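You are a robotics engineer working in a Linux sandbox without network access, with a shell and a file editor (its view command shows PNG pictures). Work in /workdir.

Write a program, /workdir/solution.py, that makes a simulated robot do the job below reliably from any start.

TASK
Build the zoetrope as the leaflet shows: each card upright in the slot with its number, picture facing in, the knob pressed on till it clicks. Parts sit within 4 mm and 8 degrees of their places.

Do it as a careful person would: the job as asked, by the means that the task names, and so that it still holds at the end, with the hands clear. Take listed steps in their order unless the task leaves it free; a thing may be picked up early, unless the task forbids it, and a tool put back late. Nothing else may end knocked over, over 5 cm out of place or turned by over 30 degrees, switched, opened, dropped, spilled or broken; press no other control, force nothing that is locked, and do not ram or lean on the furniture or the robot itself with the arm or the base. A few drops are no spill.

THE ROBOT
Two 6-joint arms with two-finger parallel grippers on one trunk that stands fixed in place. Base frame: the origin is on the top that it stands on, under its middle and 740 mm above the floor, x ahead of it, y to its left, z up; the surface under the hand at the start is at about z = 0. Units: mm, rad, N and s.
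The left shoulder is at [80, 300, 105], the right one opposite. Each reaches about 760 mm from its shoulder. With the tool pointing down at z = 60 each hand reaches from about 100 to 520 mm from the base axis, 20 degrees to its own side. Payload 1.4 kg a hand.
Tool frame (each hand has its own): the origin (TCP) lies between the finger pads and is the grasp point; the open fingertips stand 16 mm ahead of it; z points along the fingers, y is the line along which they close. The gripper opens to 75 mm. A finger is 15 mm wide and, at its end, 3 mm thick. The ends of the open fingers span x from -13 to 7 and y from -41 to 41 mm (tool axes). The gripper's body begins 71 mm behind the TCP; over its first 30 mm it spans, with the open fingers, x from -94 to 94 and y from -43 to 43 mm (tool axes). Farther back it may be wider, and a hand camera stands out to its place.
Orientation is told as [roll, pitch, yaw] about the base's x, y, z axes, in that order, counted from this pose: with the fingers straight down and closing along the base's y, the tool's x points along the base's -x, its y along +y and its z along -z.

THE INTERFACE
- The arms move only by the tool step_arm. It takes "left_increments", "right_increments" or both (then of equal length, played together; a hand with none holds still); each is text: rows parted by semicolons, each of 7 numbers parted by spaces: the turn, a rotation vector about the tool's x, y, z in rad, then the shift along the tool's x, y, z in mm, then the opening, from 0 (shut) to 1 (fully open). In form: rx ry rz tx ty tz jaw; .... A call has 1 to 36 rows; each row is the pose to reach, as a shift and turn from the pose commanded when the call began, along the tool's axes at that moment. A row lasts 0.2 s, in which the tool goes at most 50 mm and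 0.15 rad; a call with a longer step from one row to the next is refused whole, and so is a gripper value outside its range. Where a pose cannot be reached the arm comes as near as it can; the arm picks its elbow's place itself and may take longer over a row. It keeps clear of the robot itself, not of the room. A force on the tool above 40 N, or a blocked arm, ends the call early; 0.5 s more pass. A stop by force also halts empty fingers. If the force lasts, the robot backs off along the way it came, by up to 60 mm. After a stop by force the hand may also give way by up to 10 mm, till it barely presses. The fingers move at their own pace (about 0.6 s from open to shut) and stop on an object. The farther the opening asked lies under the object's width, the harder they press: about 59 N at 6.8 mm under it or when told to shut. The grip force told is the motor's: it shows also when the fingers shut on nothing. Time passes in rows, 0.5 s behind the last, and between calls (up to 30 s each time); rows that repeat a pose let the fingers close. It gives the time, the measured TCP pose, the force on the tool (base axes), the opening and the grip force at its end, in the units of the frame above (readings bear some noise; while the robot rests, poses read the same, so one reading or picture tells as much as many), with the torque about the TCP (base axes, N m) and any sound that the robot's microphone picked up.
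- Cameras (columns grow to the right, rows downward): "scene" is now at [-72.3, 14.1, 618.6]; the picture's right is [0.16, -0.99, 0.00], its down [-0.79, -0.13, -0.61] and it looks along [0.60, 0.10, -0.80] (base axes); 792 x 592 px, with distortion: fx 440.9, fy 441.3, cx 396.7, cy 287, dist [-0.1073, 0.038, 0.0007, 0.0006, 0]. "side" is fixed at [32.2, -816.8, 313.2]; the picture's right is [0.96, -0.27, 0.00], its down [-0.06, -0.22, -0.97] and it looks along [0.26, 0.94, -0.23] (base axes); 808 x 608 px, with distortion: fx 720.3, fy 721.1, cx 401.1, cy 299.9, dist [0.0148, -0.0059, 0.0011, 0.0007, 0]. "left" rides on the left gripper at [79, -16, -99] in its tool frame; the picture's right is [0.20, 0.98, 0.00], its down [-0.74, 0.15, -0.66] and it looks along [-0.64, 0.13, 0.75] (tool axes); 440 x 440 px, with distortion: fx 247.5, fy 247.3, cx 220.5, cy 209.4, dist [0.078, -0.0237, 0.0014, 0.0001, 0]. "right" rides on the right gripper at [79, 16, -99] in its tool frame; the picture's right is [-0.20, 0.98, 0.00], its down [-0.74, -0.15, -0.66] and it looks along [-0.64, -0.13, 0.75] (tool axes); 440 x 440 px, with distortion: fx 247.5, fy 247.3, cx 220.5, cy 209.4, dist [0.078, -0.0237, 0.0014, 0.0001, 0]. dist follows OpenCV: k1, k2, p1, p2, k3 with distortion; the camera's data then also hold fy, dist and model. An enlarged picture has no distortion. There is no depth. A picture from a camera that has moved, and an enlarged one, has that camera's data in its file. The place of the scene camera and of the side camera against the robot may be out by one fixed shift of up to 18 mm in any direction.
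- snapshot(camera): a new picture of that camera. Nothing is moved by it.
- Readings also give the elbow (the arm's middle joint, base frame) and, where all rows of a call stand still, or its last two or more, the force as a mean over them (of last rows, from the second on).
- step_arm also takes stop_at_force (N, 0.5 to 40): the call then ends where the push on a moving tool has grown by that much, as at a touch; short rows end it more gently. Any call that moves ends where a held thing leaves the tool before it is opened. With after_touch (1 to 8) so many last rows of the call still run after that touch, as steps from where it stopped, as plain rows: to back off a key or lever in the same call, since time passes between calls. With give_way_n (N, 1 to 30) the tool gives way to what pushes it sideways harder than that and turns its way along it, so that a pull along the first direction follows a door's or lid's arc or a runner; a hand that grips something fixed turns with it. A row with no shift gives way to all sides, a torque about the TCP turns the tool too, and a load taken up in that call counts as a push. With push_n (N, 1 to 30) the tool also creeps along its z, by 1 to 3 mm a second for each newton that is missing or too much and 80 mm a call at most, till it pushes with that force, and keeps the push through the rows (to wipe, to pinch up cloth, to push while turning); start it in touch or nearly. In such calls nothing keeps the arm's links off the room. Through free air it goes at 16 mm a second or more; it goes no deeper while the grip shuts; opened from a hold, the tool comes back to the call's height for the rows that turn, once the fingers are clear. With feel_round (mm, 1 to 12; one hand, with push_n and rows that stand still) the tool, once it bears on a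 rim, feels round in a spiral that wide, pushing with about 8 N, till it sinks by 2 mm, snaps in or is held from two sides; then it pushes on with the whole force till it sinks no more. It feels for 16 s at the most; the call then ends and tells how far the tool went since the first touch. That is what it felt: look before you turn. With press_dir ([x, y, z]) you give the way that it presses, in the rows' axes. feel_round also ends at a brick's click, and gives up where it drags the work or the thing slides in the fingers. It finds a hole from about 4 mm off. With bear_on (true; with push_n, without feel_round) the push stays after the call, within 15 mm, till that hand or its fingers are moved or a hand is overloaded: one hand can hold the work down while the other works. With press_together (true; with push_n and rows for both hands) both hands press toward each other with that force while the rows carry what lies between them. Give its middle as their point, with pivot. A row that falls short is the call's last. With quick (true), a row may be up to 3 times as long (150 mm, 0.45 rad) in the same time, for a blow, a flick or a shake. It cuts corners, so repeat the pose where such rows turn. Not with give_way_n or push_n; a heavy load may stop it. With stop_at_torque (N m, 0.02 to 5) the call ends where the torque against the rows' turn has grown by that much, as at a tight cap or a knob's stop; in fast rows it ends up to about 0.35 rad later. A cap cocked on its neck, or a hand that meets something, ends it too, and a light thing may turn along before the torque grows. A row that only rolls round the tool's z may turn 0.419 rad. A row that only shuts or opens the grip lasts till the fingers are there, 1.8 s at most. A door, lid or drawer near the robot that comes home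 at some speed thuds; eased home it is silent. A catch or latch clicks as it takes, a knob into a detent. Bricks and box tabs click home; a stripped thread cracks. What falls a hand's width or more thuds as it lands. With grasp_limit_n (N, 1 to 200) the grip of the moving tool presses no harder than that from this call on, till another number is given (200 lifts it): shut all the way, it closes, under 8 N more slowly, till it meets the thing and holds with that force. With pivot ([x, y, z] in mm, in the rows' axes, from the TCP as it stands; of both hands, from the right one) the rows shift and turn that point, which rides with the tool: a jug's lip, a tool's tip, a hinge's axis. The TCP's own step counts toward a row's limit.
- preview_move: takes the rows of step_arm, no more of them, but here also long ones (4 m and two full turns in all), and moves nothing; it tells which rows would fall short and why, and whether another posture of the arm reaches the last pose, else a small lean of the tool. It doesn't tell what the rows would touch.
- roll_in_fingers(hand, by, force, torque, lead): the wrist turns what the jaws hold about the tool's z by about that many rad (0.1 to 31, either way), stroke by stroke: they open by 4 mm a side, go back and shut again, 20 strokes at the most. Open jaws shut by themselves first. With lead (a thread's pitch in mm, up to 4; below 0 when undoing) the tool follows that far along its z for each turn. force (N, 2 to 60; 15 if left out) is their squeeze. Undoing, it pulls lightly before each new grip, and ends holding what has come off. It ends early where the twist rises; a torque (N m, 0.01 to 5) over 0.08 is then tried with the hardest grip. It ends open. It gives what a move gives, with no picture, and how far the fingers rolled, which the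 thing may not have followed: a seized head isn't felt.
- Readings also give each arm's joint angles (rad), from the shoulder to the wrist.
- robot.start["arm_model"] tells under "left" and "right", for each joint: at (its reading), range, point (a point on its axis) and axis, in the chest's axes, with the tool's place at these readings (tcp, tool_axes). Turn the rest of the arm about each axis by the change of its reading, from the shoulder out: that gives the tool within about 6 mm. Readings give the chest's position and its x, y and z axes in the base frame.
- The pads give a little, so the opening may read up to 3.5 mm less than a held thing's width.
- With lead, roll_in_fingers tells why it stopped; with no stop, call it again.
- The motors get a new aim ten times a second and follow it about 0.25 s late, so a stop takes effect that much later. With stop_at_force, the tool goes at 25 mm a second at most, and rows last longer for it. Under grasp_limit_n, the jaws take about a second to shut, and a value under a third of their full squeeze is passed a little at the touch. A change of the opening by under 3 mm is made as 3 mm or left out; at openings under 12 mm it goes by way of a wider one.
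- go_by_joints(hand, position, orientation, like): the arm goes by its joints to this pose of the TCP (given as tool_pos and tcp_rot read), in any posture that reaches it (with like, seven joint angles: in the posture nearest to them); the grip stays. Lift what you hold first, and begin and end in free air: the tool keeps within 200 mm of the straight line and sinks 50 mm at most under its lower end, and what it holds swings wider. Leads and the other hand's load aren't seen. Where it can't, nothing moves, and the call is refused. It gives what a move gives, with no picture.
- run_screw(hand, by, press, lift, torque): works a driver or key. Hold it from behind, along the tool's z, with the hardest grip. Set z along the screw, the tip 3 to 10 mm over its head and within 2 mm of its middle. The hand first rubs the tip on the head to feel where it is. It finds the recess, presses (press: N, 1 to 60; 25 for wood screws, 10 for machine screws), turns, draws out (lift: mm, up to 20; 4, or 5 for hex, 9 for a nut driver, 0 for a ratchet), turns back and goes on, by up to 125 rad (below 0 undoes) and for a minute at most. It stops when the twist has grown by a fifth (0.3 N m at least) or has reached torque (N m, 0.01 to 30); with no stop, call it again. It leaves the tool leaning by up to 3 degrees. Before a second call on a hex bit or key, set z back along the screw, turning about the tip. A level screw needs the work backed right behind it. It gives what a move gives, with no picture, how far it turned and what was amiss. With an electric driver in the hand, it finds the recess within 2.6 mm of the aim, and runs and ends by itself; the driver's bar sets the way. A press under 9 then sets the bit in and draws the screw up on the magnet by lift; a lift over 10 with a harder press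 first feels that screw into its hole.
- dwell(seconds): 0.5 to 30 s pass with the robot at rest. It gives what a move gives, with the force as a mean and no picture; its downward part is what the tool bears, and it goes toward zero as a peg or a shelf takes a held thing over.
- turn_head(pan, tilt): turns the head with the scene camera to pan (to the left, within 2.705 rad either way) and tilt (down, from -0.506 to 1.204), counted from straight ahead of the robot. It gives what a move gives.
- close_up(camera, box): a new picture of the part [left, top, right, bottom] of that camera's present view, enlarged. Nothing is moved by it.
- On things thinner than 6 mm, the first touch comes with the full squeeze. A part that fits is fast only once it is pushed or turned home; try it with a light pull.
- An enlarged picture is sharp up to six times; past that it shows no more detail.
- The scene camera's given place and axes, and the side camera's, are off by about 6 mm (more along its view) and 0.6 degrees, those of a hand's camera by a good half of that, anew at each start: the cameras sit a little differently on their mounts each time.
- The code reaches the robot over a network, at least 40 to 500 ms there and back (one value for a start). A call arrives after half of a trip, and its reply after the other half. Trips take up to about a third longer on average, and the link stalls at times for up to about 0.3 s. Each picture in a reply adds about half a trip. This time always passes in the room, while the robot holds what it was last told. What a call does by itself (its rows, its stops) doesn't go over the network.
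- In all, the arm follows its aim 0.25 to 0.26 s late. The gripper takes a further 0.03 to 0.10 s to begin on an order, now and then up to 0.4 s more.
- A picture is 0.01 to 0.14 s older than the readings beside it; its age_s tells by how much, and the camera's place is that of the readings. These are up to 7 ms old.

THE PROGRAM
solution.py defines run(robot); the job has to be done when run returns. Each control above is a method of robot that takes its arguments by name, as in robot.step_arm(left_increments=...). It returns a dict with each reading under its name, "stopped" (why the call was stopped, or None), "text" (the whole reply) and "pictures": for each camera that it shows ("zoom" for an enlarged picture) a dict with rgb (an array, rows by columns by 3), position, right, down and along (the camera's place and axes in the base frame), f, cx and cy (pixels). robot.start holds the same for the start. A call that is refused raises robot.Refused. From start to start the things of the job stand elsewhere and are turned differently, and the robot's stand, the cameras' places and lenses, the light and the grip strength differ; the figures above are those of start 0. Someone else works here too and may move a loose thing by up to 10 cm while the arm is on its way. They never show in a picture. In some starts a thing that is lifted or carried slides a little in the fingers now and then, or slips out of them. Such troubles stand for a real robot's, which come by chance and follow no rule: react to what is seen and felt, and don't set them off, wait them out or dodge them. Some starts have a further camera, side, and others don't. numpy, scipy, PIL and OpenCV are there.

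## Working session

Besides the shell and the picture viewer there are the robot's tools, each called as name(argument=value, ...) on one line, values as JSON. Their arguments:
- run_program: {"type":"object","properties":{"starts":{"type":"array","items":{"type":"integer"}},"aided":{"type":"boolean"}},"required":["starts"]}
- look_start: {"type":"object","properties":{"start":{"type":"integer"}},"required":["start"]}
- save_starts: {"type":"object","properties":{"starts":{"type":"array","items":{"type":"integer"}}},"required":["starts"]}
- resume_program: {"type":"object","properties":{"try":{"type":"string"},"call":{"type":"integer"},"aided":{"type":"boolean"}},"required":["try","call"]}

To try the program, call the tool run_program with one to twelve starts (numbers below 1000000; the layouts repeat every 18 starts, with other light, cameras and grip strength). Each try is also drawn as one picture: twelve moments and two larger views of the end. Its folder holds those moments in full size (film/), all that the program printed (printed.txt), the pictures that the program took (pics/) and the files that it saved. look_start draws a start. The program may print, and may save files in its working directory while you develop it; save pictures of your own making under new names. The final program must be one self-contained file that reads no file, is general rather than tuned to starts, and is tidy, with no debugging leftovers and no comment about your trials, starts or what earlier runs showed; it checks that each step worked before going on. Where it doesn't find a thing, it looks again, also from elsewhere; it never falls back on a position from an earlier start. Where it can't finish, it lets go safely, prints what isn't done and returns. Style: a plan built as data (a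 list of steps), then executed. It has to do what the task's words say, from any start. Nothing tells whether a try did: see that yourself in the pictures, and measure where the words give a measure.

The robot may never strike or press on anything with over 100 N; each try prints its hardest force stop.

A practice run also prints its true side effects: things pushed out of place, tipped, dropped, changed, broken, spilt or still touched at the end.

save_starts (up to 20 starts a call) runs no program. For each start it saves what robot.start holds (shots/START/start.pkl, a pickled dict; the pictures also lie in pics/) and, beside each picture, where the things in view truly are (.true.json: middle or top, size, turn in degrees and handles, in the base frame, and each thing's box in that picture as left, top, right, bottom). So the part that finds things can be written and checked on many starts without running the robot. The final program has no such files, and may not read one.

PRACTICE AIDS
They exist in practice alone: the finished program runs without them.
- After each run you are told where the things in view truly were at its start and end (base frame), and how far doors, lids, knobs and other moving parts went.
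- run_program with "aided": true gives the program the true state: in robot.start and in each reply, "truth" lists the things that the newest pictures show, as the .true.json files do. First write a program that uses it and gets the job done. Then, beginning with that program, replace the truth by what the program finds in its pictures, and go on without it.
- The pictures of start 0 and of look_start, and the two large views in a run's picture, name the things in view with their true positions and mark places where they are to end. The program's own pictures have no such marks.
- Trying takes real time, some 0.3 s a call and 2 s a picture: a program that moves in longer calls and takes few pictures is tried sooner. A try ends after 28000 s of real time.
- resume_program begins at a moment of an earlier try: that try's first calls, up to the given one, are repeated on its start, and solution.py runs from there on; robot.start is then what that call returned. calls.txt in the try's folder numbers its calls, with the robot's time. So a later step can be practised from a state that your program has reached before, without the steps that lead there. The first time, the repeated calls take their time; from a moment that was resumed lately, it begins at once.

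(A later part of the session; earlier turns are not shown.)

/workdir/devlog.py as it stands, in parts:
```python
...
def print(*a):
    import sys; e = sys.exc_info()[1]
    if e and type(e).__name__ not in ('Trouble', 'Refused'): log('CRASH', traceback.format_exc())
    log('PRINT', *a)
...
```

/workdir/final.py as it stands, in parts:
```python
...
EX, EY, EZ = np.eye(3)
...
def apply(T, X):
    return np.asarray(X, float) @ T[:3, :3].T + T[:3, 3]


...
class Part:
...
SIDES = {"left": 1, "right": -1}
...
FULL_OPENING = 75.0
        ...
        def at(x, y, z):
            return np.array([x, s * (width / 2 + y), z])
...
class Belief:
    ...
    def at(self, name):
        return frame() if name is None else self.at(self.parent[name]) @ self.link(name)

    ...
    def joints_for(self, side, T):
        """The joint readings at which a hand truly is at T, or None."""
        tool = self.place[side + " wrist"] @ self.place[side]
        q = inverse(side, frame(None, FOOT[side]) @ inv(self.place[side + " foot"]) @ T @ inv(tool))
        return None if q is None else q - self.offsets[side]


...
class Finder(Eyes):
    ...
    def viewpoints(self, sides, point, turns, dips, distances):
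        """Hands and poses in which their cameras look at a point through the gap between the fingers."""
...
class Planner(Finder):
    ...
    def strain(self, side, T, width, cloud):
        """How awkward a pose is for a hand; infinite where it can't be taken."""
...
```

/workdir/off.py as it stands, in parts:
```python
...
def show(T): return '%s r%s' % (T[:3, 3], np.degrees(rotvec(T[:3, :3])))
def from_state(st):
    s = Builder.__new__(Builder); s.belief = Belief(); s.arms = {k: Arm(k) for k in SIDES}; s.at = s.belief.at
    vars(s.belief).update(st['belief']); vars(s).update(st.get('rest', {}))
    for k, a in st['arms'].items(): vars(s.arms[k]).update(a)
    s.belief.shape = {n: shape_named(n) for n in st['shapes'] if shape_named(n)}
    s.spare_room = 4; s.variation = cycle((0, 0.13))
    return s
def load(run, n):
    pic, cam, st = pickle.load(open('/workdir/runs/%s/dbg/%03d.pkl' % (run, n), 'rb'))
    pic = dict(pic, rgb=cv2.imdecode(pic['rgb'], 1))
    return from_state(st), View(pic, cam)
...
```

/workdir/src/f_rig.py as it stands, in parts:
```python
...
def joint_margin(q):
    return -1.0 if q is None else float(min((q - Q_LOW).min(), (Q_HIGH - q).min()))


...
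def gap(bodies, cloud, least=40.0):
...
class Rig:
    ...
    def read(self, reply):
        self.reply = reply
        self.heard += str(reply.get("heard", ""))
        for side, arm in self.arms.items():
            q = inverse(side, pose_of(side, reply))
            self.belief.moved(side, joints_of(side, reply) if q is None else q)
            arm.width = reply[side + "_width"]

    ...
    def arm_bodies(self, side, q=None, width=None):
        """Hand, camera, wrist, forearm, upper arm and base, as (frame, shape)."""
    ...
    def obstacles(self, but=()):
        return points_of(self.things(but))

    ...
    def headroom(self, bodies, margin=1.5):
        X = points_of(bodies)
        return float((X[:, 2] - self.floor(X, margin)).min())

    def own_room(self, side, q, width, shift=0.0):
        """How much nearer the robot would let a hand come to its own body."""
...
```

```bash
cd /workdir && grep -n "def calibrate" -A60 src/i_job.py; grep -n "def viewpoints" -A50 src/g_find.py; grep -n "def strain" -A45 src/h_plan.py
```

```text
286:    def calibrate(self):
287-        """Ties each free arm to the board by a look at the stand."""
288-        point, cloud = apply(self.at("stand"), EZ * 110), self.obstacles(["board"])
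289-
290-        def cost(side, T):
291-            return self.strain(side, T, FULL_OPENING, cloud) + max(130 - T[2, 3], 0) + 250 / math.dist(T[:3, 3], point)
292-
293-        for side in self.empty_hands():
294-            self.travel_to_best(self.viewpoints([side], point, (-0.6, 0, 0.6), (0.45, 0.6), (270, 330, 400, 470)), cost)
295-            if not self.sees_stand(side):
296-                raise Trouble(f"the {side} camera doesn't see the stand")
297-
298-    def reorient(self):
299-        """Doubts what was learnt of the arms and of where things are, and checks it all by sight."""
300-        self.astray = False
301-        if "board" not in self.belief.shape:
302-            return
303-        self.withdraw()
304-        self.face(bearing(self.at("stand")[:3, 3]))
305-        self.belief.loosen("board", doubt_of((0, 0, 0.04), (15, 15, 0)))
306-        if not self.sees_stand("scene"):
307-            raise Trouble("the head's camera doesn't see the stand")
308-        for name in (*STACK, *CARDS):
309-            if name in self.belief.shape and self.belief.parent[name] == "board":
310-                self.sight(self.view_of("scene", name), name, 0.6)
311-        for side in self.empty_hands():
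312-            self.belief.loosen_arm(side, 3)
313-        self.calibrate()
314-
315-    def find_parts(self):
316-        chart = self.chart("scene")
317-        for name in ("disc", "ring", "collar", "sleeve", "knob", "washer"):
318-            if name not in self.belief.shape:
319-                self.find(name, chart)
320-                chart = self.chart("scene") if PARTS[name].patch > 50 else chart
321-
322-    def misfit(self, name, goal):
323-        """How far a part's foot is off a goal, in the goal's axes."""
324-        return (inv(goal) @ self.at(name))[:3, 3]
325-
326-    def fell_into_place(self, name, parent, T, doubt):
327-        """Whether a part that went missing over its place is seen in it."""
328-        if name not in self.last_seen or math.dist(self.last_seen[name][:2], (self.at(parent) @ T)[:2, 3]) > 10:
329-            return False
330-        self.belief.put(name, parent, T, doubt, PARTS[name].shape)
331-        for camera in CAMERAS:
332-            view = self.view_of(camera, parent, name)
333-            if max(self.sight(view, mark) for mark in landmarks(name)) and self.sight(view, name, 0.65):
334-                del self.last_seen[name]
335-                return True
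336-        del self.belief.shape[name]
337-        return False
338-
339-    # The parts on the spindle
340-
341-    def on_spindle(self, turn, height, aside=0.0):
342-        return self.at("stand") @ frame(rot(EZ * turn), EZ * height + aside)
343-
344-    def seat_of(self, name):
345-        return raised(spun(bearing(self.belief.between("stand", name)[0][:3, 0])), PARTS[name].seat)
346-
74:    def viewpoints(self, sides, point, turns, dips, distances):
75-        """Hands and poses in which their cameras look at a point through the gap between the fingers."""
76-        poses = []
77-        for side, turn, dip, far in product(sides, turns, dips, distances):
78-            R = tool_axes(bearing(point - FOOT[side]) + turn, math.pi / 2 - dip - 0.8)
79-            sight = unit((-math.sin(0.8), 0.115 * SIDES[side], math.cos(0.8)))
80-            poses.append((side, frame(R, point - R @ (far * sight + self.belief.place[side + " camera"][:3, 3]))))
81-        return poses
82-
83-    def face(self, pan, dip=0.95):
84-        if math.dist((pan, dip), self.reply["head pan, tilt"]) > 0.2:
85-            self.read(self.robot.turn_head(pan=pan, tilt=dip))
86-            self.belief.place["head"] = camera_frame(self.robot.snapshot(camera="scene")["pictures"]["scene"])
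87-            self.belief.loosen("scene camera", doubt_of(0.012, 3))
88-
89-    def chart(self, camera):
90-        """A wide view, its colours against the table's, and the mask of what nothing known covers."""
91-        view = self.take_bearings(camera)
92-        masks = np.ones((2, *view.rgb.shape[:2]), np.uint8)
93-        flat = [PEG] + [PARTS[name].shape for name in ("disc", "ring") if self.last_seen.keys() - {"disc", "ring"}]
94-        for T, shape, _ in self.screens(camera):
95-            for Y in (apply(T, solid.corners) for solid in shape.solids):
96-                if Y[:, 2].max() > 20 and shape not in flat:
97-                    cv2.fillConvexPoly(masks[int(shape is HOLDER)], cv2.convexHull(view.pixels(Y[Y[:, 2] > 20]).astype(np.int32)), 0)
98-        free, off_holders = (cv2.erode(mask * (view.rgb.max(-1) > 0), np.ones((3, 3))) for mask in masks)
99-        logs = np.log(view.blurred(0.8) + 4) @ np.array([[0, 1, 0], [1, -1, 1], [0, 0, -1]], np.float32)
100-        X = TABLE[8:-60:4, 140:-140:4]
101-        uv = view.pixels(apply(inv(self.at(camera + " camera")), X))
102-        tones = sample(logs, uv) - BOARD_TONE * (self.floor(X) > self.floor(TABLE[0, 0]))[..., None]
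103-        bare = view.shows(uv) & (sample(free, uv) > 0)
104-        tones = logs - np.median(tones[bare] if bare.any() else logs.reshape(-1, 3), 0).astype(np.float32)
105-        return view, tones, free * (off_holders | (likeness(tones, BLUISH) > 0.9))
106-
107-    def vantages(self):
108-        """Poses in which a hand's camera overlooks the table, each with how well it sees the table's points."""
109-        cloud, X = self.obstacles(), TABLE[::8, ::8]
110-        for side, heading, roll in product(SIDES, np.linspace(-1.2, 1.2, 7) + next(self.variation), (0, -1.7, 1.7)):
111-            K, _, size = self.lenses[side]
112-            for reach, lean in ((200, 0.2), (330, 0.5), (400, 0.3)):
113-                T = frame(tool_axes(heading, lean) @ rot(EZ * roll), FOOT[side] + rot(EZ * heading) @ (reach, 0, 80))
114-                q = self.belief.joints_for(side, T)
115-                if joint_margin(q) > 0.05 and self.room(side, q, cloud, FULL_OPENING) > 30:
116-                    Y = apply(inv(T @ self.belief.place[side + " camera"]), X)
117-                    uv = (Y @ K.T)[..., :2] / np.maximum(Y[..., 2:], 1e-3) / size
118-                    yield side, T, ((uv > 0.1) & (uv < (0.9, 0.4))).all(-1) / (1 + (dots(Y, Y) / 450 ** 2) ** 2)
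119-
120-    def charts(self, near):
121-        """Charts from ever other places: a hand that is near, the head, the head with the arms aside, the hands, the head turned."""
122-        for side in self.empty_hands():
123-            if math.dist(self.at(side)[:3, 3], near) < 200 and self.last_seen:
124-                yield self.chart(side)
132:    def strain(self, side, T, width, cloud):
133-        """How awkward a pose is for a hand; infinite where it can't be taken."""
134-        q = self.belief.joints_for(side, T)
135-        if joint_margin(q) < 0.05 or q[2] < 0.6:
136-            return math.inf
137-        bodies = self.arm_bodies(side, q, width)[:4]
138-        rooms = (gap(bodies, cloud, 20) - 1, self.own_room(side, q, width) / 4, self.headroom(bodies[1:]) / 3 - 2)
139-        if min(rooms) <= 0 or self.headroom(bodies[:1]) < -1.2:
140-            return math.inf
141-        posture = 0.15 / joint_margin(q) + 0.3 / (q[2] - 0.5) + 0.6 * q[4] ** 2 + 0.3 * q[5] ** 2
142-        return posture + sum(3 / room for room in rooms) + 0.5 * max(0.7 - self.headroom(bodies[:1], 5), 0)
143-
144-    def rater(self, but=()):
145-        """A function for the strain of a grasp with its part at a pose and on the way down to it; it remembers its answers."""
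146-        cloud, known = self.obstacles(("board", *but)), {}
147-
148-        def rate(grasp, pose, rise):
149-            T = pose @ grasp.tool
150-            key = (grasp.side, rise, (T[:3].round(2) + 0.0).tobytes())
151-            if key not in known:
152-                known[key] = self.strain(grasp.side, raised(T, rise), grasp.opening, cloud)
153-                if known[key] < math.inf:
154-                    known[key] += self.strain(grasp.side, T, grasp.opening, cloud)
155-            return known[key]
156-        return rate
157-
158-    def misgiving(self, hand, T):
159-        """A cost for trying again what has failed before."""
160-        return sum(2 + 3 * (stride(T, F) < 60) for side, F in self.failed_grasps if side == hand and math.dist(T[:3, 3], F[:3, 3]) < 40)
161-
162-    def cost_to_take(self, grasp, pose, rate):
163-        T = pose @ grasp.tool
164-        if T[2, 2] > -0.6:
165-            return math.inf
166-        return grasp.cost + rate(grasp, pose, 40) + 25 * T[2, 1] ** 2 * (not grasp.presses) + self.misgiving(grasp.side, T)
167-
168-    def best_goal(self, grasp, goals, rate):
169-        """The cost of the easiest of a held part's allowed end poses, and that pose."""
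170-        spindle = self.spindle_over(goals[0][:3, 3])
171-        if spindle and grasp.name == "knob" and grasp.tool[2, 2] > -0.55:
172-            return math.inf, goals[0]       # too slanted to press with
173-        drop = max(4.0, spindle - free_length(grasp.name, grasp.tool)) if spindle else 0.0
174-        rise = round(spindle - drop + 20) if spindle else 35
175-        costs = [rate(grasp, raised(goal, drop), rise) + drop / 15 + 6 * turned_away(grasp, goal) for goal in goals]
176-        return min(costs), goals[np.argmin(costs)]
177-
```

```bash
cd /workdir && ls runs/044_start80020/dbg | tail -3; tail -30 runs/044_start80020/log.txt | cut -c1-200; grep -n "def travel_to_best" -A25 src/f_rig.py; grep -n "def room" -A14 src/*.py; grep -n "def own_room" -A22 src/*.py;  grep -n "def headroom" -A12 src/*.py; cat > t_cal.py <<'E'
exec(open('/workdir/off.py').read())
s = from_state(pickle.load(open('runs/044_start80020/state_4.pkl','rb'))) if False else load('044_start80020', 75)[0]
print(show(s.at('stand')), show(s.at('board')))
point, cloud = apply(s.at("stand"), EZ * 110), s.obstacles(["board"])
for side in SIDES:
  for (turn, dip, far), (sd, T) in zip(product((-0.6, 0, 0.6), (0.45, 0.6), (270, 330, 400, 470)), s.viewpoints([side], point, (-0.6, 0, 0.6), (0.45, 0.6), (270, 330, 400, 470))):
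    q = s.belief.joints_for(side, T)
    b = s.arm_bodies(side, q, FULL_OPENING)[:4]
    print(side, turn, dip, far, T[:3,3], 'margin %.2f q2 %.2f' % (joint_margin(q), q[2]), 'gap %.0f own %.0f head %.0f' % (gap(b, cloud, 20), s.own_room(side, q, FULL_OPENING), s.headroom(b[1:])), 'strain %.1f' % s.strain(side, T, FULL_OPENING, cloud))
E
python3 t_cal.py
```

```text
106.pkl
108.jpg
108.pkl
 93   see scene card 7 score 0.92/0.87 n 160 sur 2.7 step [ 0.8  0.3 -2. ] [-0.3  0.5 -0.1] 0.05s
 94   see scene card 8 score 0.95/0.94 n 167 sur 1.6 step [ 2.2 -0.2 -2.2] [0.3 0.2 0.2] 0.05s
 95   see scene card 9 score 0.96/0.95 n 166 sur 1.6 step [ 2.1 -0.2 -2.9] [0.2 0.2 0.1] 0.05s
 96   see scene card 10 score 0.94/0.94 n 187 sur 2.1 step [ 0.8  0.1 -2.1] [0.2 0.4 0. ] 0.06s
 97   see scene card 11 score 0.88/0.90 n 184 sur 1.0 step [ 0.7 -0.1 -0.4] [-0.2  0.2 -0.2] 0.06s
 98   see scene card 12 score 0.94/0.94 n 185 sur 1.0 step [ 1.2  0.1 -1.3] [-0.2  0.1 -0.2] 0.05s
 99  drive left by [  89.  -383.1  -71.9] short [-0.2 -0.7  0.3] dq [-4.3 -0.8 -0.5  0.3  1.2  3.9] F [-0.4, 0.6, 0.0] w 74.8 3.4s
100   see left stand score 0.84/0.89 n 406 sur 0.0 step [-1.9  0.5  0.4] [0. 0. 0.] 0.03s
100   see left board score 0.73/0.70 n 196 sur 14.1 step [ 3.8 -0.3 -2.3] [-0.3 -0.  -0.5] 0.03s
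100 PRINT look at the stand with each hand: there is no room for a hand to look from
101  drive left by [ 0.2  0.9 -1.1] short [-0.5  0.4 -0.4] dq [ 0.8 -2.9  3.3 -0.9 -0.7 -6.1] F [0.1, -2.0, 2.2] w 74.8 1.4s
102   see left stand score 0.84/0.89 n 406 sur 5.6 step [-1.9 -0.4  1.4] [-0.   0.2 -0.1] 0.03s
102   see left board score 0.73/0.70 n 193 sur 15.0 step [ 2.7 -0.3 -1.5] [-0.3  0.1 -0.1] 0.04s
102 PRINT look at the stand with each hand: there is no room for a hand to look from
103  drive left by [-0.1  0.4  0.1] short [ 0.4 -0.1  0.1] dq [ 3.5  2.3 -1.5  0.2 -4.2 -1.6] F [-1.2, -1.3, -1.0] w 74.8 1.3s
104   see left stand score 0.83/0.89 n 406 sur 4.7 step [-1.8 -0.   0.8] [ 0.1  0.2 -0. ] 0.03s
104   see left board score 0.70/0.67 n 193 sur 8.6 step [ 1.9 -0.2 -1. ] [-0.1  0.1  0.2] 0.03s
104 PRINT look at the stand with each hand: there is no room for a hand to look from
105  drive left by [ 0.4 -0.4  0.3] short [-0.6  0.1 -0.2] dq [ 3.5 -3.   2.6  0.1 -4.1 -0.9] F [-1.5, 0.2, -2.7] w 74.8 1.3s
106   see left stand score 0.83/0.89 n 406 sur 6.8 step [-1.9 -0.2  0.5] [ 0.1  0.2 -0. ] 0.03s
106   see left board score 0.68/0.64 n 194 sur 19.5 step [ 2.9 -0.2 -1.5] [-0.1  0.1  0.1] 0.03s
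106 PRINT look at the stand with each hand: there is no room for a hand to look from
107  drive left by [-0.5 -0.1 -0.4] short [-0.3 -0.2 -0.5] dq [-4.2 -1.2  2.7 -1.4  3.2  0.9] F [0.9, -1.4, 2.3] w 74.8 1.4s
108   see left stand score 0.81/0.87 n 406 sur 6.7 step [-2.   0.4  0.4] [0.1 0.2 0. ] 0.03s
108   see left board score 0.70/0.67 n 193 sur 12.4 step [ 2.2 -0.1 -1.2] [-0.2  0.1 -0.2] 0.03s
108 PRINT look at the stand with each hand: there is no room for a hand to look from
108 SAVED 4 real 168 sim 121 cpu 18
108 PRINT Not done: look at the stand with each hand; put the collar on the spindle; put the disc on the spindle; put the sleeve on the spindle; stand card 1 in its slot; stand card 2 in its slot; sta
109  drive left by [-91.8 384.8  73.3] short [0.  0.1 0.3] dq [-1.9  0.  -1.  -0.1  4.3  1.1] F [-0.2, -2.9, -3.0] w 74.8 3.9s
109 END
251:    def travel_to_best(self, poses, cost):
252-        """Takes an open hand to the cheapest of some (hand, pose). Gives that hand."""
253-        costs = [cost(*pose) for pose in poses]
254-        if min(costs, default=math.inf) == math.inf:
255-            raise Trouble("there is no room for a hand to look from")
256-        side, T = poses[np.argmin(costs)]
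257-        self.travel(side, T, FULL_OPENING)
258-        return side
259-
260-    def park(self, side, **options):
261-        if stride(PARKED[side], self.at(side)) > 40:
262-            self.travel(side, PARKED[side], **options)
src/f_rig.py:146:    def room(self, side, q, cloud, width, shy_of=NOTHING):
src/f_rig.py-147-        """The clearance of an arm and its load in a posture; it keeps twice as far from the points that it is shy of."""
src/f_rig.py-148-        bodies, held = self.arm_bodies(side, q, width)[:4], self.arms[side].held
src/f_rig.py-149-        if held:
src/f_rig.py-150-            bodies.append((bodies[0][0] @ self.belief.place[held], self.belief.shape[held]))
src/f_rig.py-151-        return min(gap(bodies, cloud), gap(bodies, shy_of, 80) / 2, self.headroom(bodies), 2 * self.own_room(side, q, width))
src/f_rig.py-152-
src/f_rig.py-153-    # Moving
src/f_rig.py-154-
src/f_rig.py-155-    def take_aim(self, side, rise=0.0):
src/f_rig.py-156-        """Orders a pose outright, since rows count from the last order, which is unknown at first and after a stop."""
src/f_rig.py-157-        q = self.belief.joints[side]
src/f_rig.py-158-        T = forward(side, drawn_back(side, q, forward(side, q)[2, 3] + rise, 0))
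src/f_rig.py-159-        angles = Rotation.from_matrix(T[:3, :3] @ DOWN).as_euler("xyz")
src/f_rig.py-160-        self.read(self.robot.go_by_joints(hand=side, position=T[:3, 3].tolist(), orientation=angles.tolist()))
--
src/h_plan.py:221:        def room(shift):
src/h_plan.py-222-            way = [shadow.distance(low - share * shift).min(initial=2) for share in np.linspace(0, 1, 12)]
src/h_plan.py-223-            return (shadow.distance(cloud - shift) - 0.3 * (cloud[:, 2] - ground)).min(initial=25) + 3 * (min(way) - way[0])
src/h_plan.py-224-
src/h_plan.py-225-        presses = (grasp for side in self.empty_hands() for grasp in presses_on(name, side, pose, upper_points(name, pose)))
src/h_plan.py-226-        presses = sorted((replace(grasp, cost=self.cost_to_take(grasp, pose, rate)) for grasp in presses), key=lambda grasp: grasp.cost)
src/h_plan.py-227-        shifts = np.vstack([circle(far, 0, 24) for far in (25, 45, 65)])
src/h_plan.py-228-        for shift in sorted(shifts, key=lambda shift: norm(shift) / 20 - room(shift))[:16]:
src/h_plan.py-229-            way = [frame(None, share * shift) @ pose for share in (0.25, 0.5, 0.75, 1)]
src/h_plan.py-230-            grasp = cheapest(replace(g, cost=g.cost + max(rate(g, T, 0) for T in way), goal=way[-1]) for g in presses[:40])
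src/h_plan.py-231-            if grasp and grasp.cost < 30:
src/h_plan.py-232-                return grasp
src/h_plan.py-233-        return None
src/h_plan.py-234-
src/h_plan.py-235-    def turnings(self, name):
--
src/i_job.py:611:    def room_over_slot(self, name):
src/i_job.py-612-        others = [apply(self.belief.place[card], PARTS[card].shape.cloud) for card in self.cards_in_disc() if card != name]
src/i_job.py-613-        return min((gap([(SLOTS[name], PARTS[name].shape)], cloud, 1.0) for cloud in others), default=1.0)
src/i_job.py-614-
src/i_job.py-615-    def stand_cards(self, *names):
src/i_job.py-616-        """Stands some cards in their slots, and stands up again any that are pushed askew."""
src/i_job.py-617-        for _ in range(len(names) + 4):
src/i_job.py-618-            for name in names:
src/i_job.py-619-                self.fell_into_place(name, "disc", SLOTS[name], IN_SLOT)
src/i_job.py-620-            wrong = self.askew_cards() + [name for name in names if name not in self.cards_in_disc()]
src/i_job.py-621-            if not wrong:
src/i_job.py-622-                return
src/i_job.py-623-            self.insert(max(wrong, key=lambda name: (self.room_over_slot(name), bool(self.holder(name)))))
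src/i_job.py-624-        raise Trouble("the cards don't stay upright")
src/i_job.py-625-
src/f_rig.py:136:    def own_room(self, side, q, width, shift=0.0):
src/f_rig.py-137-        """How much nearer the robot would let a hand come to its own body."""
src/f_rig.py-138-        shoulder, elbow, wrist, cross, T = links(side, q)
src/f_rig.py-139-        balls = hand_balls(side, round(width))
src/f_rig.py-140-        X = np.vstack([apply(T, balls[:, :3]), cross, np.linspace(wrist, elbow, 8)[:3]])[:, None] + shift
src/f_rig.py-141-        starts, ends, radii = map(np.array, zip(*TRUNK, (shoulder, elbow, 46), (FOOT[other(side)], FOOT[other(side)] + UPPER * EZ, 85)))
src/f_rig.py-142-        along = np.clip(dots(X - starts, ends - starts) / dots(ends - starts, ends - starts), 0, 1)[..., None]
src/f_rig.py-143-        apart = (np.linalg.norm(X - starts - along * (ends - starts), axis=-1) - radii).min(1)
src/f_rig.py-144-        return float((apart - (*balls[:, 3], 51, 43, 36, 36)).min()) - self.spare_room
src/f_rig.py-145-
src/f_rig.py-146-    def room(self, side, q, cloud, width, shy_of=NOTHING):
src/f_rig.py-147-        """The clearance of an arm and its load in a posture; it keeps twice as far from the points that it is shy of."""
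src/f_rig.py-148-        bodies, held = self.arm_bodies(side, q, width)[:4], self.arms[side].held
src/f_rig.py-149-        if held:
src/f_rig.py-150-            bodies.append((bodies[0][0] @ self.belief.place[held], self.belief.shape[held]))
src/f_rig.py-151-        return min(gap(bodies, cloud), gap(bodies, shy_of, 80) / 2, self.headroom(bodies), 2 * self.own_room(side, q, width))
src/f_rig.py-152-
src/f_rig.py-153-    # Moving
src/f_rig.py-154-
src/f_rig.py-155-    def take_aim(self, side, rise=0.0):
src/f_rig.py-156-        """Orders a pose outright, since rows count from the last order, which is unknown at first and after a stop."""
src/f_rig.py-157-        q = self.belief.joints[side]
src/f_rig.py-158-        T = forward(side, drawn_back(side, q, forward(side, q)[2, 3] + rise, 0))
src/f_rig.py:132:    def headroom(self, bodies, margin=1.5):
src/f_rig.py-133-        X = points_of(bodies)
src/f_rig.py-134-        return float((X[:, 2] - self.floor(X, margin)).min())
src/f_rig.py-135-
src/f_rig.py-136-    def own_room(self, side, q, width, shift=0.0):
src/f_rig.py-137-        """How much nearer the robot would let a hand come to its own body."""
src/f_rig.py-138-        shoulder, elbow, wrist, cross, T = links(side, q)
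src/f_rig.py-139-        balls = hand_balls(side, round(width))
src/f_rig.py-140-        X = np.vstack([apply(T, balls[:, :3]), cross, np.linspace(wrist, elbow, 8)[:3]])[:, None] + shift
src/f_rig.py-141-        starts, ends, radii = map(np.array, zip(*TRUNK, (shoulder, elbow, 46), (FOOT[other(side)], FOOT[other(side)] + UPPER * EZ, 85)))
src/f_rig.py-142-        along = np.clip(dots(X - starts, ends - starts) / dots(ends - starts, ends - starts), 0, 1)[..., None]
src/f_rig.py-143-        apart = (np.linalg.norm(X - starts - along * (ends - starts), axis=-1) - radii).min(1)
src/f_rig.py-144-        return float((apart - (*balls[:, 3], 51, 43, 36, 36)).min()) - self.spare_roomTraceback (most recent call last):
  File "/workdir/t_cal.py", line 2, in <module>
    s = from_state(pickle.load(open('runs/044_start80020/state_4.pkl','rb'))) if False else load('044_start80020', 75)[0]
                                                                                            ~~~~^^^^^^^^^^^^^^^^^^^^^^
  File "<string>", line 16, in load
FileNotFoundError: [Errno 2] No such file or directory: '/workdir/runs/044_start80020/dbg/075.pkl'
```

View /workdir/runs/044_start80020/film.png

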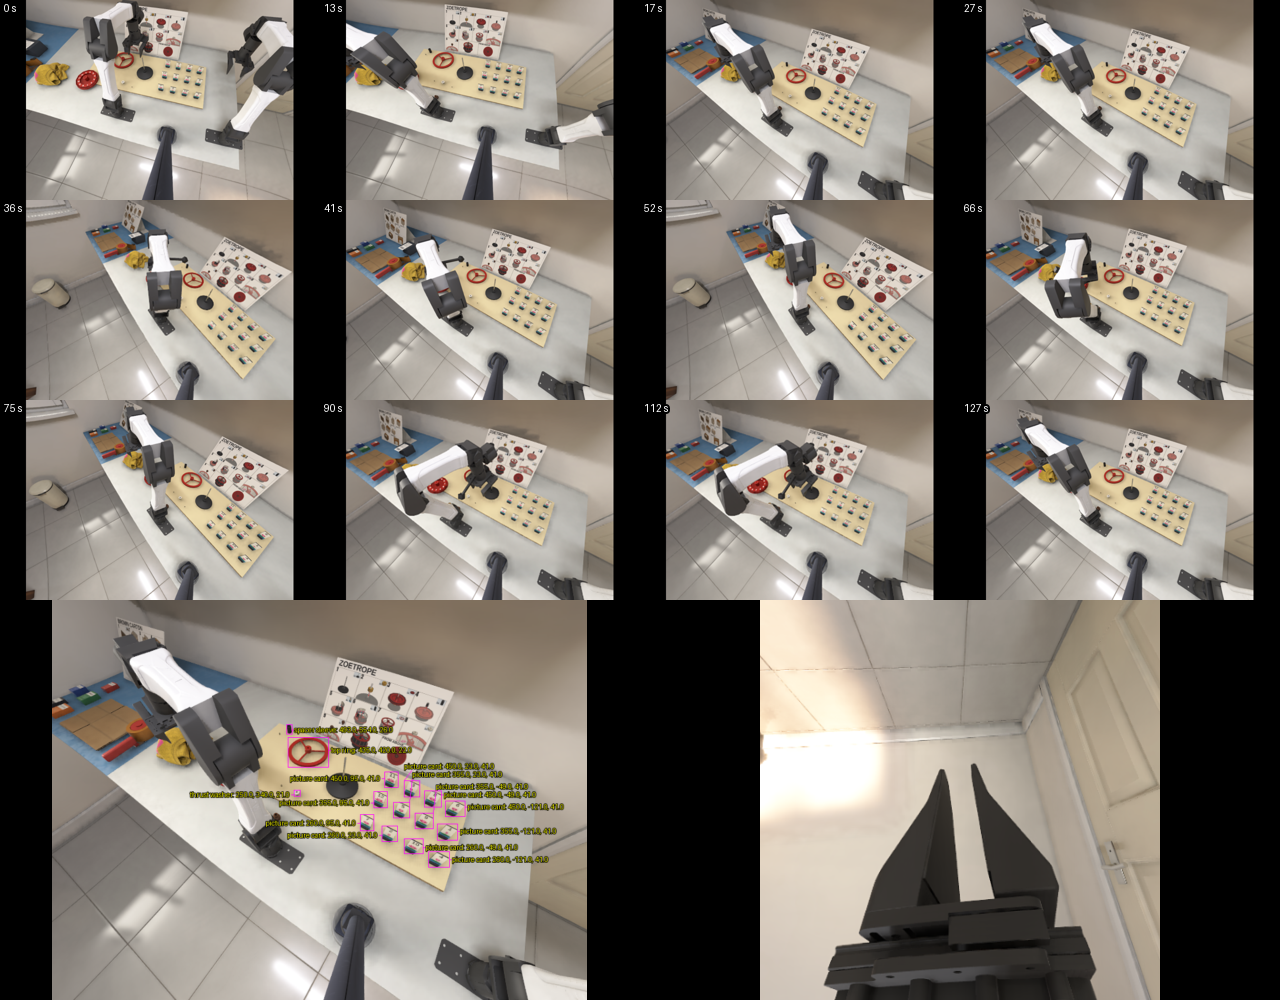

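```bash
cd /workdir && sed -i "s/'044_start80020', 75/'044_start80020', 100/" t_cal.py && python3 t_cal.py
```

```text
[365.4 235.9   9.7] r[-0.1 -0.1  0.7] [366.1 235.3   9.5] r[0.  0.  0.7]
left -0.6 0.45 270 [262.4 325.1 167.1] margin 0.16 q2 1.90 gap 20 own 87 head 229 strain 1.8
left -0.6 0.45 330 [220.3 359.1 193. ] margin -0.04 q2 1.83 gap 20 own 71 head 255 strain inf
left -0.6 0.45 400 [171.2 398.8 223.3] margin -0.29 q2 1.69 gap 20 own 60 head 285 strain inf
left -0.6 0.45 470 [122.1 438.4 253.5] margin -0.51 q2 1.49 gap 20 own 55 head 299 strain inf
left -0.6 0.6 270 [268.3 318.9 186.8] margin 0.04 q2 1.73 gap 20 own 84 head 263 strain inf
left -0.6 0.6 330 [229.3 349.6 220.5] margin -0.15 q2 1.65 gap 20 own 78 head 298 strain inf
left -0.6 0.6 400 [183.8 385.5 259.7] margin -0.38 q2 1.48 gap 20 own 60 head 299 strain inf
left -0.6 0.6 470 [138.4 421.5 299. ] margin -0.62 q2 1.22 gap 20 own 51 head 305 strain inf
left 0 0.45 270 [230.  251.5 167.1] margin 0.24 q2 2.00 gap 20 own 43 head 229 strain 1.3
left 0 0.45 330 [176.1 255.8 193. ] margin 0.04 q2 1.96 gap 20 own 37 head 255 strain inf
left 0 0.45 400 [113.2 260.8 223.3] margin -0.22 q2 1.84 gap 20 own 40 head 244 strain inf
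left 0 0.45 470 [ 50.2 265.8 253.5] margin -0.66 q2 1.65 gap 20 own 5 head 260 strain inf
left 0 0.6 270 [238.4 249.7 186.8] margin 0.08 q2 1.80 gap 20 own 51 head 267 strain 2.6
left 0 0.6 330 [188.9 253.1 220.5] margin -0.11 q2 1.73 gap 20 own 42 head 287 strain inf
left 0 0.6 400 [131.1 257.  259.7] margin -0.35 q2 1.59 gap 20 own 43 head 280 strain inf
left 0 0.6 470 [ 73.2 261.  299. ] margin -0.62 q2 1.35 gap 20 own 24 head 282 strain inf
left 0.6 0.45 270 [244.9 172.4 167.1] margin 0.18 q2 1.85 gap 20 own 94 head 229 strain 1.7
left 0.6 0.45 330 [197.9 145.6 193. ] margin -0.00 q2 1.75 gap 20 own 92 head 255 strain inf
left 0.6 0.45 400 [143.1 114.2 223.3] margin -0.21 q2 1.57 gap 20 own 78 head 285 strain inf
left 0.6 0.45 470 [ 88.4  82.8 253.5] margin -0.42 q2 1.31 gap 20 own 33 head 308 strain inf
left 0.6 0.6 270 [252.8 175.7 186.8] margin 0.05 q2 1.68 gap 20 own 94 head 267 strain 3.6
left 0.6 0.6 330 [210.  150.6 220.5] margin -0.12 q2 1.56 gap 20 own 94 head 301 strain inf
left 0.6 0.6 400 [160.  121.2 259.7] margin -0.33 q2 1.35 gap 20 own 85 head 306 strain inf
left 0.6 0.6 470 [110.1  91.8 299. ] margin -0.56 q2 1.01 gap 20 own 61 head 311 strain infTraceback (most recent call last):
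  File "/workdir/t_cal.py", line 9, in <module>
    print(side, turn, dip, far, T[:3,3], 'margin %.2f q2 %.2f' % (joint_margin(q), q[2]), 'gap %.0f own %.0f head %.0f' % (gap(b, cloud, 20), s.own_room(side, q, FULL_OPENING), s.headroom(b[1:])), 'strain %.1f' % s.strain(side, T, FULL_OPENING, cloud))
                                                                                   ~^^^
TypeError: 'NoneType' object is not subscriptable
```

```bash
cd /workdir && cat > t_cal.py <<'E'
exec(open('/workdir/off.py').read())
s = load('044_start80020', 100)[0]
point, cloud = apply(s.at("stand"), EZ * 110), s.obstacles(["board"])
A = ((-0.6, 0, 0.6), (0.3, 0.45, 0.6), (270, 330, 400, 470, 540))
for side in ['right']:
  for (turn, dip, far), (sd, T) in zip(product(*A), s.viewpoints([side], point, *A)):
    q = s.belief.joints_for(side, T)
    if q is None: print(side, turn, dip, far, T[:3,3], None); continue
    b = s.arm_bodies(side, q, FULL_OPENING)[:4]
    print(side, turn, dip, far, T[:3,3], 'margin %.2f q2 %.2f' % (joint_margin(q), q[2]), q, 'gap %.0f own %.0f head %.0f' % (gap(b, cloud, 20), s.own_room(side, q, FULL_OPENING), s.headroom(b[1:])), 'strain %.1f' % s.strain(side, T, FULL_OPENING, cloud))
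E
python3 t_cal.py; grep -n "viewpoints\|travel_to_best" src/*.py
```

```text
right -0.6 0.3 270 [232.  186.4 151.4] None
right -0.6 0.3 330 [177.8 167.7 169. ] None
right -0.6 0.3 400 [114.6 145.8 189.5] margin -0.08 q2 0.56 [ 1.5  0.7  0.6  1.6 -0.4 -1. ] gap 20 own 3 head 231 strain inf
right -0.6 0.3 470 [ 51.4 123.9 210.1] margin -0.23 q2 0.50 [ 1.7  0.7  0.5  1.8 -0.4 -1.2] gap 20 own 8 head 245 strain inf
right -0.6 0.3 540 [-11.9 102.  230.6] None
right -0.6 0.45 270 [237.7 189.2 172.1] None
right -0.6 0.45 330 [186.5 171.9 198. ] None
right -0.6 0.45 400 [126.7 151.6 228.3] None
right -0.6 0.45 470 [ 66.9 131.4 258.5] None
right -0.6 0.45 540 [  7.1 111.2 288.8] None
right -0.6 0.6 270 [246.1 193.3 191.7] None
right -0.6 0.6 330 [198.9 177.9 225.4] None
right -0.6 0.6 400 [143.8 160.  264.6] None
right -0.6 0.6 470 [ 88.7 142.  303.9] None
right -0.6 0.6 540 [ 33.6 124.1 343.2] None
right 0 0.3 270 [283.3 119.9 151.4] margin 0.45 q2 1.03 [ 1.1  0.6  1.   1.1 -0.  -0. ] gap 20 own 94 head 183 strain 1.2
right 0 0.3 330 [249.1  73.8 169. ] margin 0.49 q2 1.31 [ 1.1  0.3  1.3  1.  -0.  -0. ] gap 20 own 94 head 211 strain 1.0
right 0 0.3 400 [209.3  20.  189.5] margin 0.45 q2 1.52 [ 1.1  0.1  1.5  1.1 -0.  -0.1] gap 20 own 94 head 231 strain 1.0
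right 0 0.3 470 [169.5 -33.7 210.1] margin 0.35 q2 1.65 [ 1.2 -0.2  1.7  1.2 -0.1 -0.1] gap 20 own 94 head 252 strain 1.0
right 0 0.3 540 [129.7 -87.5 230.6] margin 0.20 q2 1.70 [ 1.3 -0.3  1.7  1.3 -0.1 -0.2] gap 20 own 82 head 272 strain 1.3
right 0 0.45 270 [286.4 125.4 172.1] None
right 0 0.45 330 [253.9  82.2 198. ] margin 0.03 q2 0.70 [ 1.1  0.6  0.7  1.5 -0.  -0. ] gap 20 own 81 head 259 strain inf
right 0 0.45 400 [215.9  31.7 228.3] margin 0.04 q2 0.99 [ 1.1  0.3  1.   1.5 -0.  -0.1] gap 20 own 84 head 290 strain inf
right 0 0.45 470 [178.  -18.8 258.5] margin -0.04 q2 1.11 [ 1.2  0.1  1.1  1.6 -0.  -0.1] gap 20 own 73 head 305 strain inf
right 0 0.45 540 [140.1 -69.2 288.8] margin -0.18 q2 1.12 [ 1.2 -0.   1.1  1.7 -0.1 -0.2] gap 20 own 55 head 310 strain inf
right 0 0.6 270 [291.  133.5 191.7] None
right 0 0.6 330 [260.7  94.2 225.4] None
right 0 0.6 400 [225.4  48.2 264.6] None
right 0 0.6 470 [190.    2.3 303.9] None
right 0 0.6 540 [154.7 -43.6 343.2] None
right 0.6 0.3 270 [363.1  93.9 151.4] margin 0.09 q2 0.50 [0.9 0.9 0.5 1.4 0.3 0.7] gap 20 own 94 head 183 strain inf
right 0.6 0.3 330 [361.   36.6 169. ] margin 0.19 q2 0.89 [0.8 0.6 0.9 1.3 0.4 0.8] gap 20 own 94 head 201 strain 2.2
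right 0.6 0.3 400 [358.5 -30.2 189.5] margin 0.15 q2 1.09 [0.7 0.4 1.1 1.4 0.4 0.9] gap 20 own 94 head 231 strain 2.2
right 0.6 0.3 470 [356.  -97.1 210.1] margin 0.04 q2 1.16 [0.5 0.3 1.2 1.5 0.4 1.1] gap 20 own 94 head 252 strain inf
right 0.6 0.3 540 [ 353.5 -164.   230.6] margin -0.12 q2 1.15 [0.3 0.2 1.1 1.7 0.5 1.3] gap 20 own 94 head 272 strain inf
right 0.6 0.45 270 [362.6 100.2 172.1] None
right 0.6 0.45 330 [360.2  46.2 198. ] None
right 0.6 0.45 400 [357.4 -16.9 228.3] None
right 0.6 0.45 470 [354.5 -79.9 258.5] None
right 0.6 0.45 540 [ 351.7 -143.   288.8] None
right 0.6 0.6 270 [361.8 109.6 191.7] None
right 0.6 0.6 330 [359.   60.  225.4] None
right 0.6 0.6 400 [355.8   2.1 264.6] None
right 0.6 0.6 470 [352.5 -55.8 303.9] None
right 0.6 0.6 540 [ 349.3 -113.6  343.2] None
src/f_rig.py:251:    def travel_to_best(self, poses, cost):
src/g_find.py:74:    def viewpoints(self, sides, point, turns, dips, distances):
src/g_find.py:263:        poses = self.viewpoints(self.empty_hands(), point, np.linspace(-1.8, 1.8, 7), (0.5, 0.7, 1.0, 1.3), (250, 310, 380))
src/g_find.py:264:        return self.travel_to_best(poses, cost)
src/h_plan.py:316:        best = min((T for _, T in self.viewpoints([side], point, (-0.6, -0.3, 0, 0.3, 0.6), (0.35, 0.55), (290, 350, 420))), key=cost)
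src/i_job.py:294:            self.travel_to_best(self.viewpoints([side], point, (-0.6, 0, 0.6), (0.45, 0.6), (270, 330, 400, 470)), cost)
```

```bash
cd /workdir && sed -n 1,285p src/i_job.py
```

```text
# ---------------------------------------------------------------- taking and putting down

LIGHT_GRIP, GRIP_FORCE, FULL_GRIP = 8, 40, 200


class Handler(Planner):
    """Picks parts up and lets them go, and gets back to a safe state after trouble."""

    def __init__(self, robot):
        super().__init__(robot)
        self.astray = False         # whether the fingers have belied what the pictures seemed to show

    def lose(self, name, why):
        side = self.holder(name)
        if side:
            self.arms[side].held = None
            self.belief.attach(name, "board")
        self.belief.shape.pop(name, None)
        self.last_seen[name] = self.at(name)[:3, 3]
        raise Trouble(f"the {name} {why}")

    def miss(self, name, why):
        """Gives up on a part's place, unless it is in a hand, where `recover` checks on it."""
        if self.holder(name):
            raise Trouble(f"the {name} {why}")
        self.lose(name, why)

    def rise(self, side, height, **options):
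        """Lifts a hand, and at least far enough for it and its load to be off the spindle."""
        held = self.arms[side].held
        spindle = self.spindle_over(self.at(held)[:3, 3] if held else apply(self.at(side), PAD))
        self.line(side, raised(self.at(side), max(height, spindle + 14)), **options)

    def stand_by(self, side, busy):
        self.watch_from(other(side), apply(self.at("stand"), EZ * 110), busy)

    def reach_round(self, grasp, seen_by):
        """Brings the open fingers round a part, by sight. False if the part isn't there."""
        name, side, fingers = grasp.name, grasp.side, hand_shape(grasp.opening)
        _, across, ahead = (self.at(name) @ grasp.tool)[:3, :3].T
        in_air = bool(self.holder(name))
        away = -ahead if in_air else unit(EZ - across[2] * across)

        def over(height):
            T = self.at(name) @ grasp.tool
            return frame(None, away * (height + np.clip(0.7 - self.headroom([(T, fingers)]), 0, 2.5))) @ T

        pads = apply(over(0), PAD)
        body = apply(self.at(name), np.vstack([circle(PARTS[name].width / 2, z) for z in (0, PARTS[name].height)]))
        clear = max(((body - pads) @ away).max(), self.spindle_over(pads)) + 11
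        self.travel(side, over(clear + 18), grasp.opening)
        idle = max(self.reply[side + "_ft_force"][2], 0)
        for stage in range(5):
            if name not in self.look(side, *seen_by, frame_by=None if "disc" in seen_by else apply(self.at(name), PARTS[name].shape.cloud)):
                return False
            miss = (np.abs(apply(inv(self.at(side)) @ over(0), PAD) - PAD) / (2.0, 1.5, 3.0 if grasp.width == CARD_THICK else 1.3)).max()
            last = stage == 4 or self.reply[side + "_ft_force"][2] > idle + 9
            if miss < 1 + 1.5 * last:
                return True
            if last or self.headroom([(over(0), fingers)]) < -1:
                raise Trouble(f"the fingers don't get round the {name} that way")
            if stage:
                self.line(side, over(0), pace=12 if miss > 5 else 5, free=in_air)
            elif self.belief.deviation(side, name) < 2.5:
                self.line(side, over(clear), over(0), pace=14, free=in_air)
            else:
                self.line(side, over(clear), pace=14)

    def reach_for(self, grasp):
        name = grasp.name
        if not self.reach_round(grasp, ["disc", name] if self.belief.parent[name] == "disc" else [name, "board"]):
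            self.miss(name, "is not where it was")

    def take(self, grasp):
        """Shuts a hand on a part."""
        name, side, belief = grasp.name, grasp.side, self.belief
        self.reach_for(grasp)
        for press in (2, 0.5, -1):
            if grasp.by_edges:
                self.line(side, raised(self.at(name) @ grasp.tool, -press), pace=3, free=False, rest=2)
            self.grip(side, 0, grasp_limit_n=LIGHT_GRIP if grasp.by_edges else GRIP_FORCE)
            if self.arms[side].width < grasp.width + 0.5:
                break
        if abs(self.arms[side].width + 1.2 - grasp.width) > min(3, grasp.width / 2):
            self.astray = not grasp.by_edges
            self.miss(name, "was missed")
        giver, self.arms[side].held, self.arms[side].held_width = self.holder(name), name, grasp.width
        belief.attach(name, side)
        belief.loosen(name, doubt_of(0.04, 1.0) * (6 if grasp.by_edges else 1))
        if giver:
            self.open_hand(giver)

    def pick(self, name, grasp):
        side = grasp.side
        if grasp.turned_over:
            self.belief.shift(name, other_way_up(name))
        self.failed_grasps.append((side, self.at(name) @ grasp.tool))
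        self.stand_by(side, [raised(T, rise) @ grasp.tool for T, rise in ((self.at(name), 0), (self.at(name), 60), (grasp.goal, 100), (grasp.goal, 0))])
        self.take(grasp)
        low = self.at(side)
        self.rise(side, 30, pace=14, free=False, rest=0)
        self.check_hold(side)
        if grasp.width != CARD_THICK and not self.look(side, name):
            self.line(side, raised(low, 2), pace=10, free=False)
            self.lose(name, "doesn't show in the fingers")
        self.failed_grasps.pop()
        self.spare_room = SPARE_ROOM

    def drag(self, grasp):
        """Draws a part along under the fingertips; where it ends has to be seen afresh."""
        name, side = grasp.name, grasp.side
        shift = (grasp.goal - self.at(name))[:3, 3]
        self.failed_grasps.append((side, self.at(name) @ grasp.tool))
        self.park(other(side))
        self.reach_for(grasp)
        start = raised(self.at(name) @ grasp.tool, -4)
        self.last_seen[name] = self.at(name)[:3, 3] + shift
        if name in CARDS:
            tip, foot = (apply(self.at(name), X)[:, 2].min() for X in (apply(grasp.tool, FINGERTIP), ANY_CARD.cloud))
            shift[2] -= min(tip - foot - CARD_THICK, 7)
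        self.line(side, start, frame(None, shift) @ start, pace=4, free=False)
        self.rise(side, 45, pace=14, free=False)

    def pick_or_drag(self, name, grasp):
        """Picks a part up, unless there is no grasp or only an awkward one and it can be drawn into the open."""
        awkward = not grasp or grasp.cost > (17 if name in CARDS else 27)
        drag = awkward and self.belief.parent[name] != "stand" and self.choose_drag(name)
        if drag:
            self.drag(drag)
        elif grasp:
            self.pick(name, grasp)
        else:
            self.last_seen[name], self.spare_room = self.at(name)[:3, 3], self.spare_room - 3
            self.withdraw()
            raise Trouble(f"the {name} lies where no hand can take it")

    def hand_over(self, name, cases):
        """Passes a part to the other hand, which takes it by its top. If that can't be, it is laid in the open to be taken anew."""
        giver, grasp = self.holder(name), self.meeting(name, cases)
        if not grasp:
            return self.set_aside(giver)
        self.park(grasp.side)
        self.travel(giver, self.hand_for(giver, grasp.goal))
        self.belief.loosen(name, self.slippage(name))
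        for camera in (giver, "scene"):
            self.look(camera, name)
        self.failed_grasps.append((grasp.side, self.at(name) @ grasp.tool))
        self.take(grasp)
        self.failed_grasps.pop()
        self.line(giver, self.at(giver) @ BACK, pace=14, free=False)
        self.check_hold(grasp.side)
        self.park(giver)

    def check_hold(self, side):
        arm = self.arms[side]
        if arm.width < 0.6 * arm.held_width - 0.8:
            self.lose(arm.held, "is not in the fingers")

    def hand_for(self, side, goal):
        return goal @ inv(self.belief.place[self.arms[side].held])

    def carry(self, side, *goals, **options):
        self.line(side, *(self.hand_for(side, goal) for goal in goals), **options)

    def open_hand(self, side):
        self.arms[side].held = None
        self.grip(side, min(self.arms[side].width + 13, FULL_OPENING))

    def let_go(self, side, parent, T, doubt):
        self.belief.put(self.arms[side].held, parent, T, doubt)
        self.open_hand(side)
        self.rise(side, 30, pace=20, rest=1, free=False)

    def put_down(self, side, goal):
        name = self.arms[side].held
        self.travel(side, self.hand_for(side, raised(goal, 28)))
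        self.check_hold(side)
        self.sight(self.take_bearings(side), name, 0.5)
        self.look("scene", name)
        self.carry(side, raised(goal, 14), raised(goal, -1 - min(self.belief.deviation("board", name), 4)), pace=7, free=False)
        self.let_go(side, "board", inv(self.at("board")) @ goal, doubt_of(0.03, 4))
        if not self.look(side, name):
            self.lose(name, "didn't stay where it was put")

    def set_aside(self, side):
        """Puts a held part down on a free spot, in the way that it rests best."""
        name = self.arms[side].held
        hanging = DOWN @ self.belief.place[name][:3, :3]
        resting = [rot(EY * s * math.pi / 2) for s in (-1, 1)] if name in CARDS else [np.eye(3)]
        for R, spot in product((*resting, hanging), self.free_spots(name)):
            grasp = self.choose(name, self.lying_at(name, spot, R))
            if grasp:
                return self.put_down(side, grasp.goal)
        raise Trouble(f"there is no room to put the {name} down")

    def fetch(self, name, goals):
        """Gets a part into a hand in a way that suits one of the goals, and gives that grasp."""
        for _ in range(6):
            if name in self.last_seen:
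                self.find(name)
            side, grasp = self.holder(name), self.choose(name, goals)
            if not side:
                detour = not grasp and self.detour(name, goals)
                self.pick_or_drag(name, grasp or detour or self.choose_any(name))
                if self.holder(name) and grasp:
                    return grasp
                if self.holder(name) and detour:
                    self.put_down(detour.side, detour.goal)
            elif grasp:
                return grasp
            elif self.arms[side].held_width == STEM:
                places = [goals] + [self.lying_at(name, spot) for spot in self.free_spots(name)]
                self.hand_over(name, [(place, None, self.rater([name])) for place in places])
            else:
                self.set_aside(side)
        raise Trouble(f"the {name} won't lie so that it can be taken")

    def recover(self):
        """Opens empty fingers and draws back a hand that is among the things, so that a step can begin again."""
        for side in sorted(SIDES, key=lambda side: bool(self.arms[side].held)):
            arm = self.arms[side]
            with suppress(Trouble):
                if arm.held:
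                    self.check_hold(side)
            with suppress(Trouble, self.robot.Refused):
                if not arm.held and arm.jaw == 0:
                    self.open_hand(side)
                self.ease_off(side)
                if math.dist(*(self.at(hand)[:3, 3] for hand in SIDES)) < 80:
                    self.line(side, self.at(side) @ BACK, pace=14, free=False)
                elif self.room(side, self.belief.joints[side], self.obstacles([arm.held]), arm.width) < 25:
                    self.rise(side, 35, pace=14, free=False)
            with suppress(self.robot.Refused):
                if not arm.in_step:
                    self.take_aim(side)

    def free_hands(self):
        for side in SIDES:
            if self.arms[side].held:
                self.set_aside(side)

    def withdraw(self):
        for side in sorted(SIDES, key=lambda side: -self.at(side)[2, 3]):
            with suppress(Trouble):
                self.park(side)
        for side in SIDES:
            self.park(side)


# ---------------------------------------------------------------- the steps

MOUTH = DISC_TOP - SLOT_FLOOR
IN_SLOT, ON_SEAT = doubt_of((0.04, 0.04, 0.02), (0.3, 1.2, 1.0)), doubt_of((0.01, 0.01, 0.05), (0.3, 0.3, 2.5))


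def landmarks(name, wide=True):
    """What a part's place is gauged against. The largest comes first, since a small thing is easily mistaken."""
    marks = ["disc"] if name in CARDS else ["stand", *STACK[2 - (wide and name == "ring"):STACK.index(name)]]
    return sorted(marks, key=lambda mark: -PARTS[mark].patch)


class Builder(Handler):
    """The steps of the job. Each checks its result, and can be run again after trouble."""

    def __init__(self, robot):
        super().__init__(robot)
        self.disturbed = set()

    def wake(self):
        """Clears the view, and finds how each hand's camera sits by its own fingers."""
        for side, arm in self.arms.items():
            self.take_aim(side, 40)
            for jaw in (FULL_OPENING, 16):
                if jaw != arm.jaw:
                    self.park(side, jaw=jaw)
                self.sight(self.picture(side, apply(self.at(side), hand_shape(arm.width).rows[:, :3]), 10), side, 0.45)

    def sees_stand(self, camera):
        """Looks at the board and the stand, or at the disc once that hides the stand."""
        hidden = self.belief.parent.get("disc") == "stand" and "disc" in self.belief.shape
        marks = ("board", "disc") if hidden else ("stand", "board")
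        return any(set(self.look(camera, *marks)) - {"board"} for _ in range(3))
```

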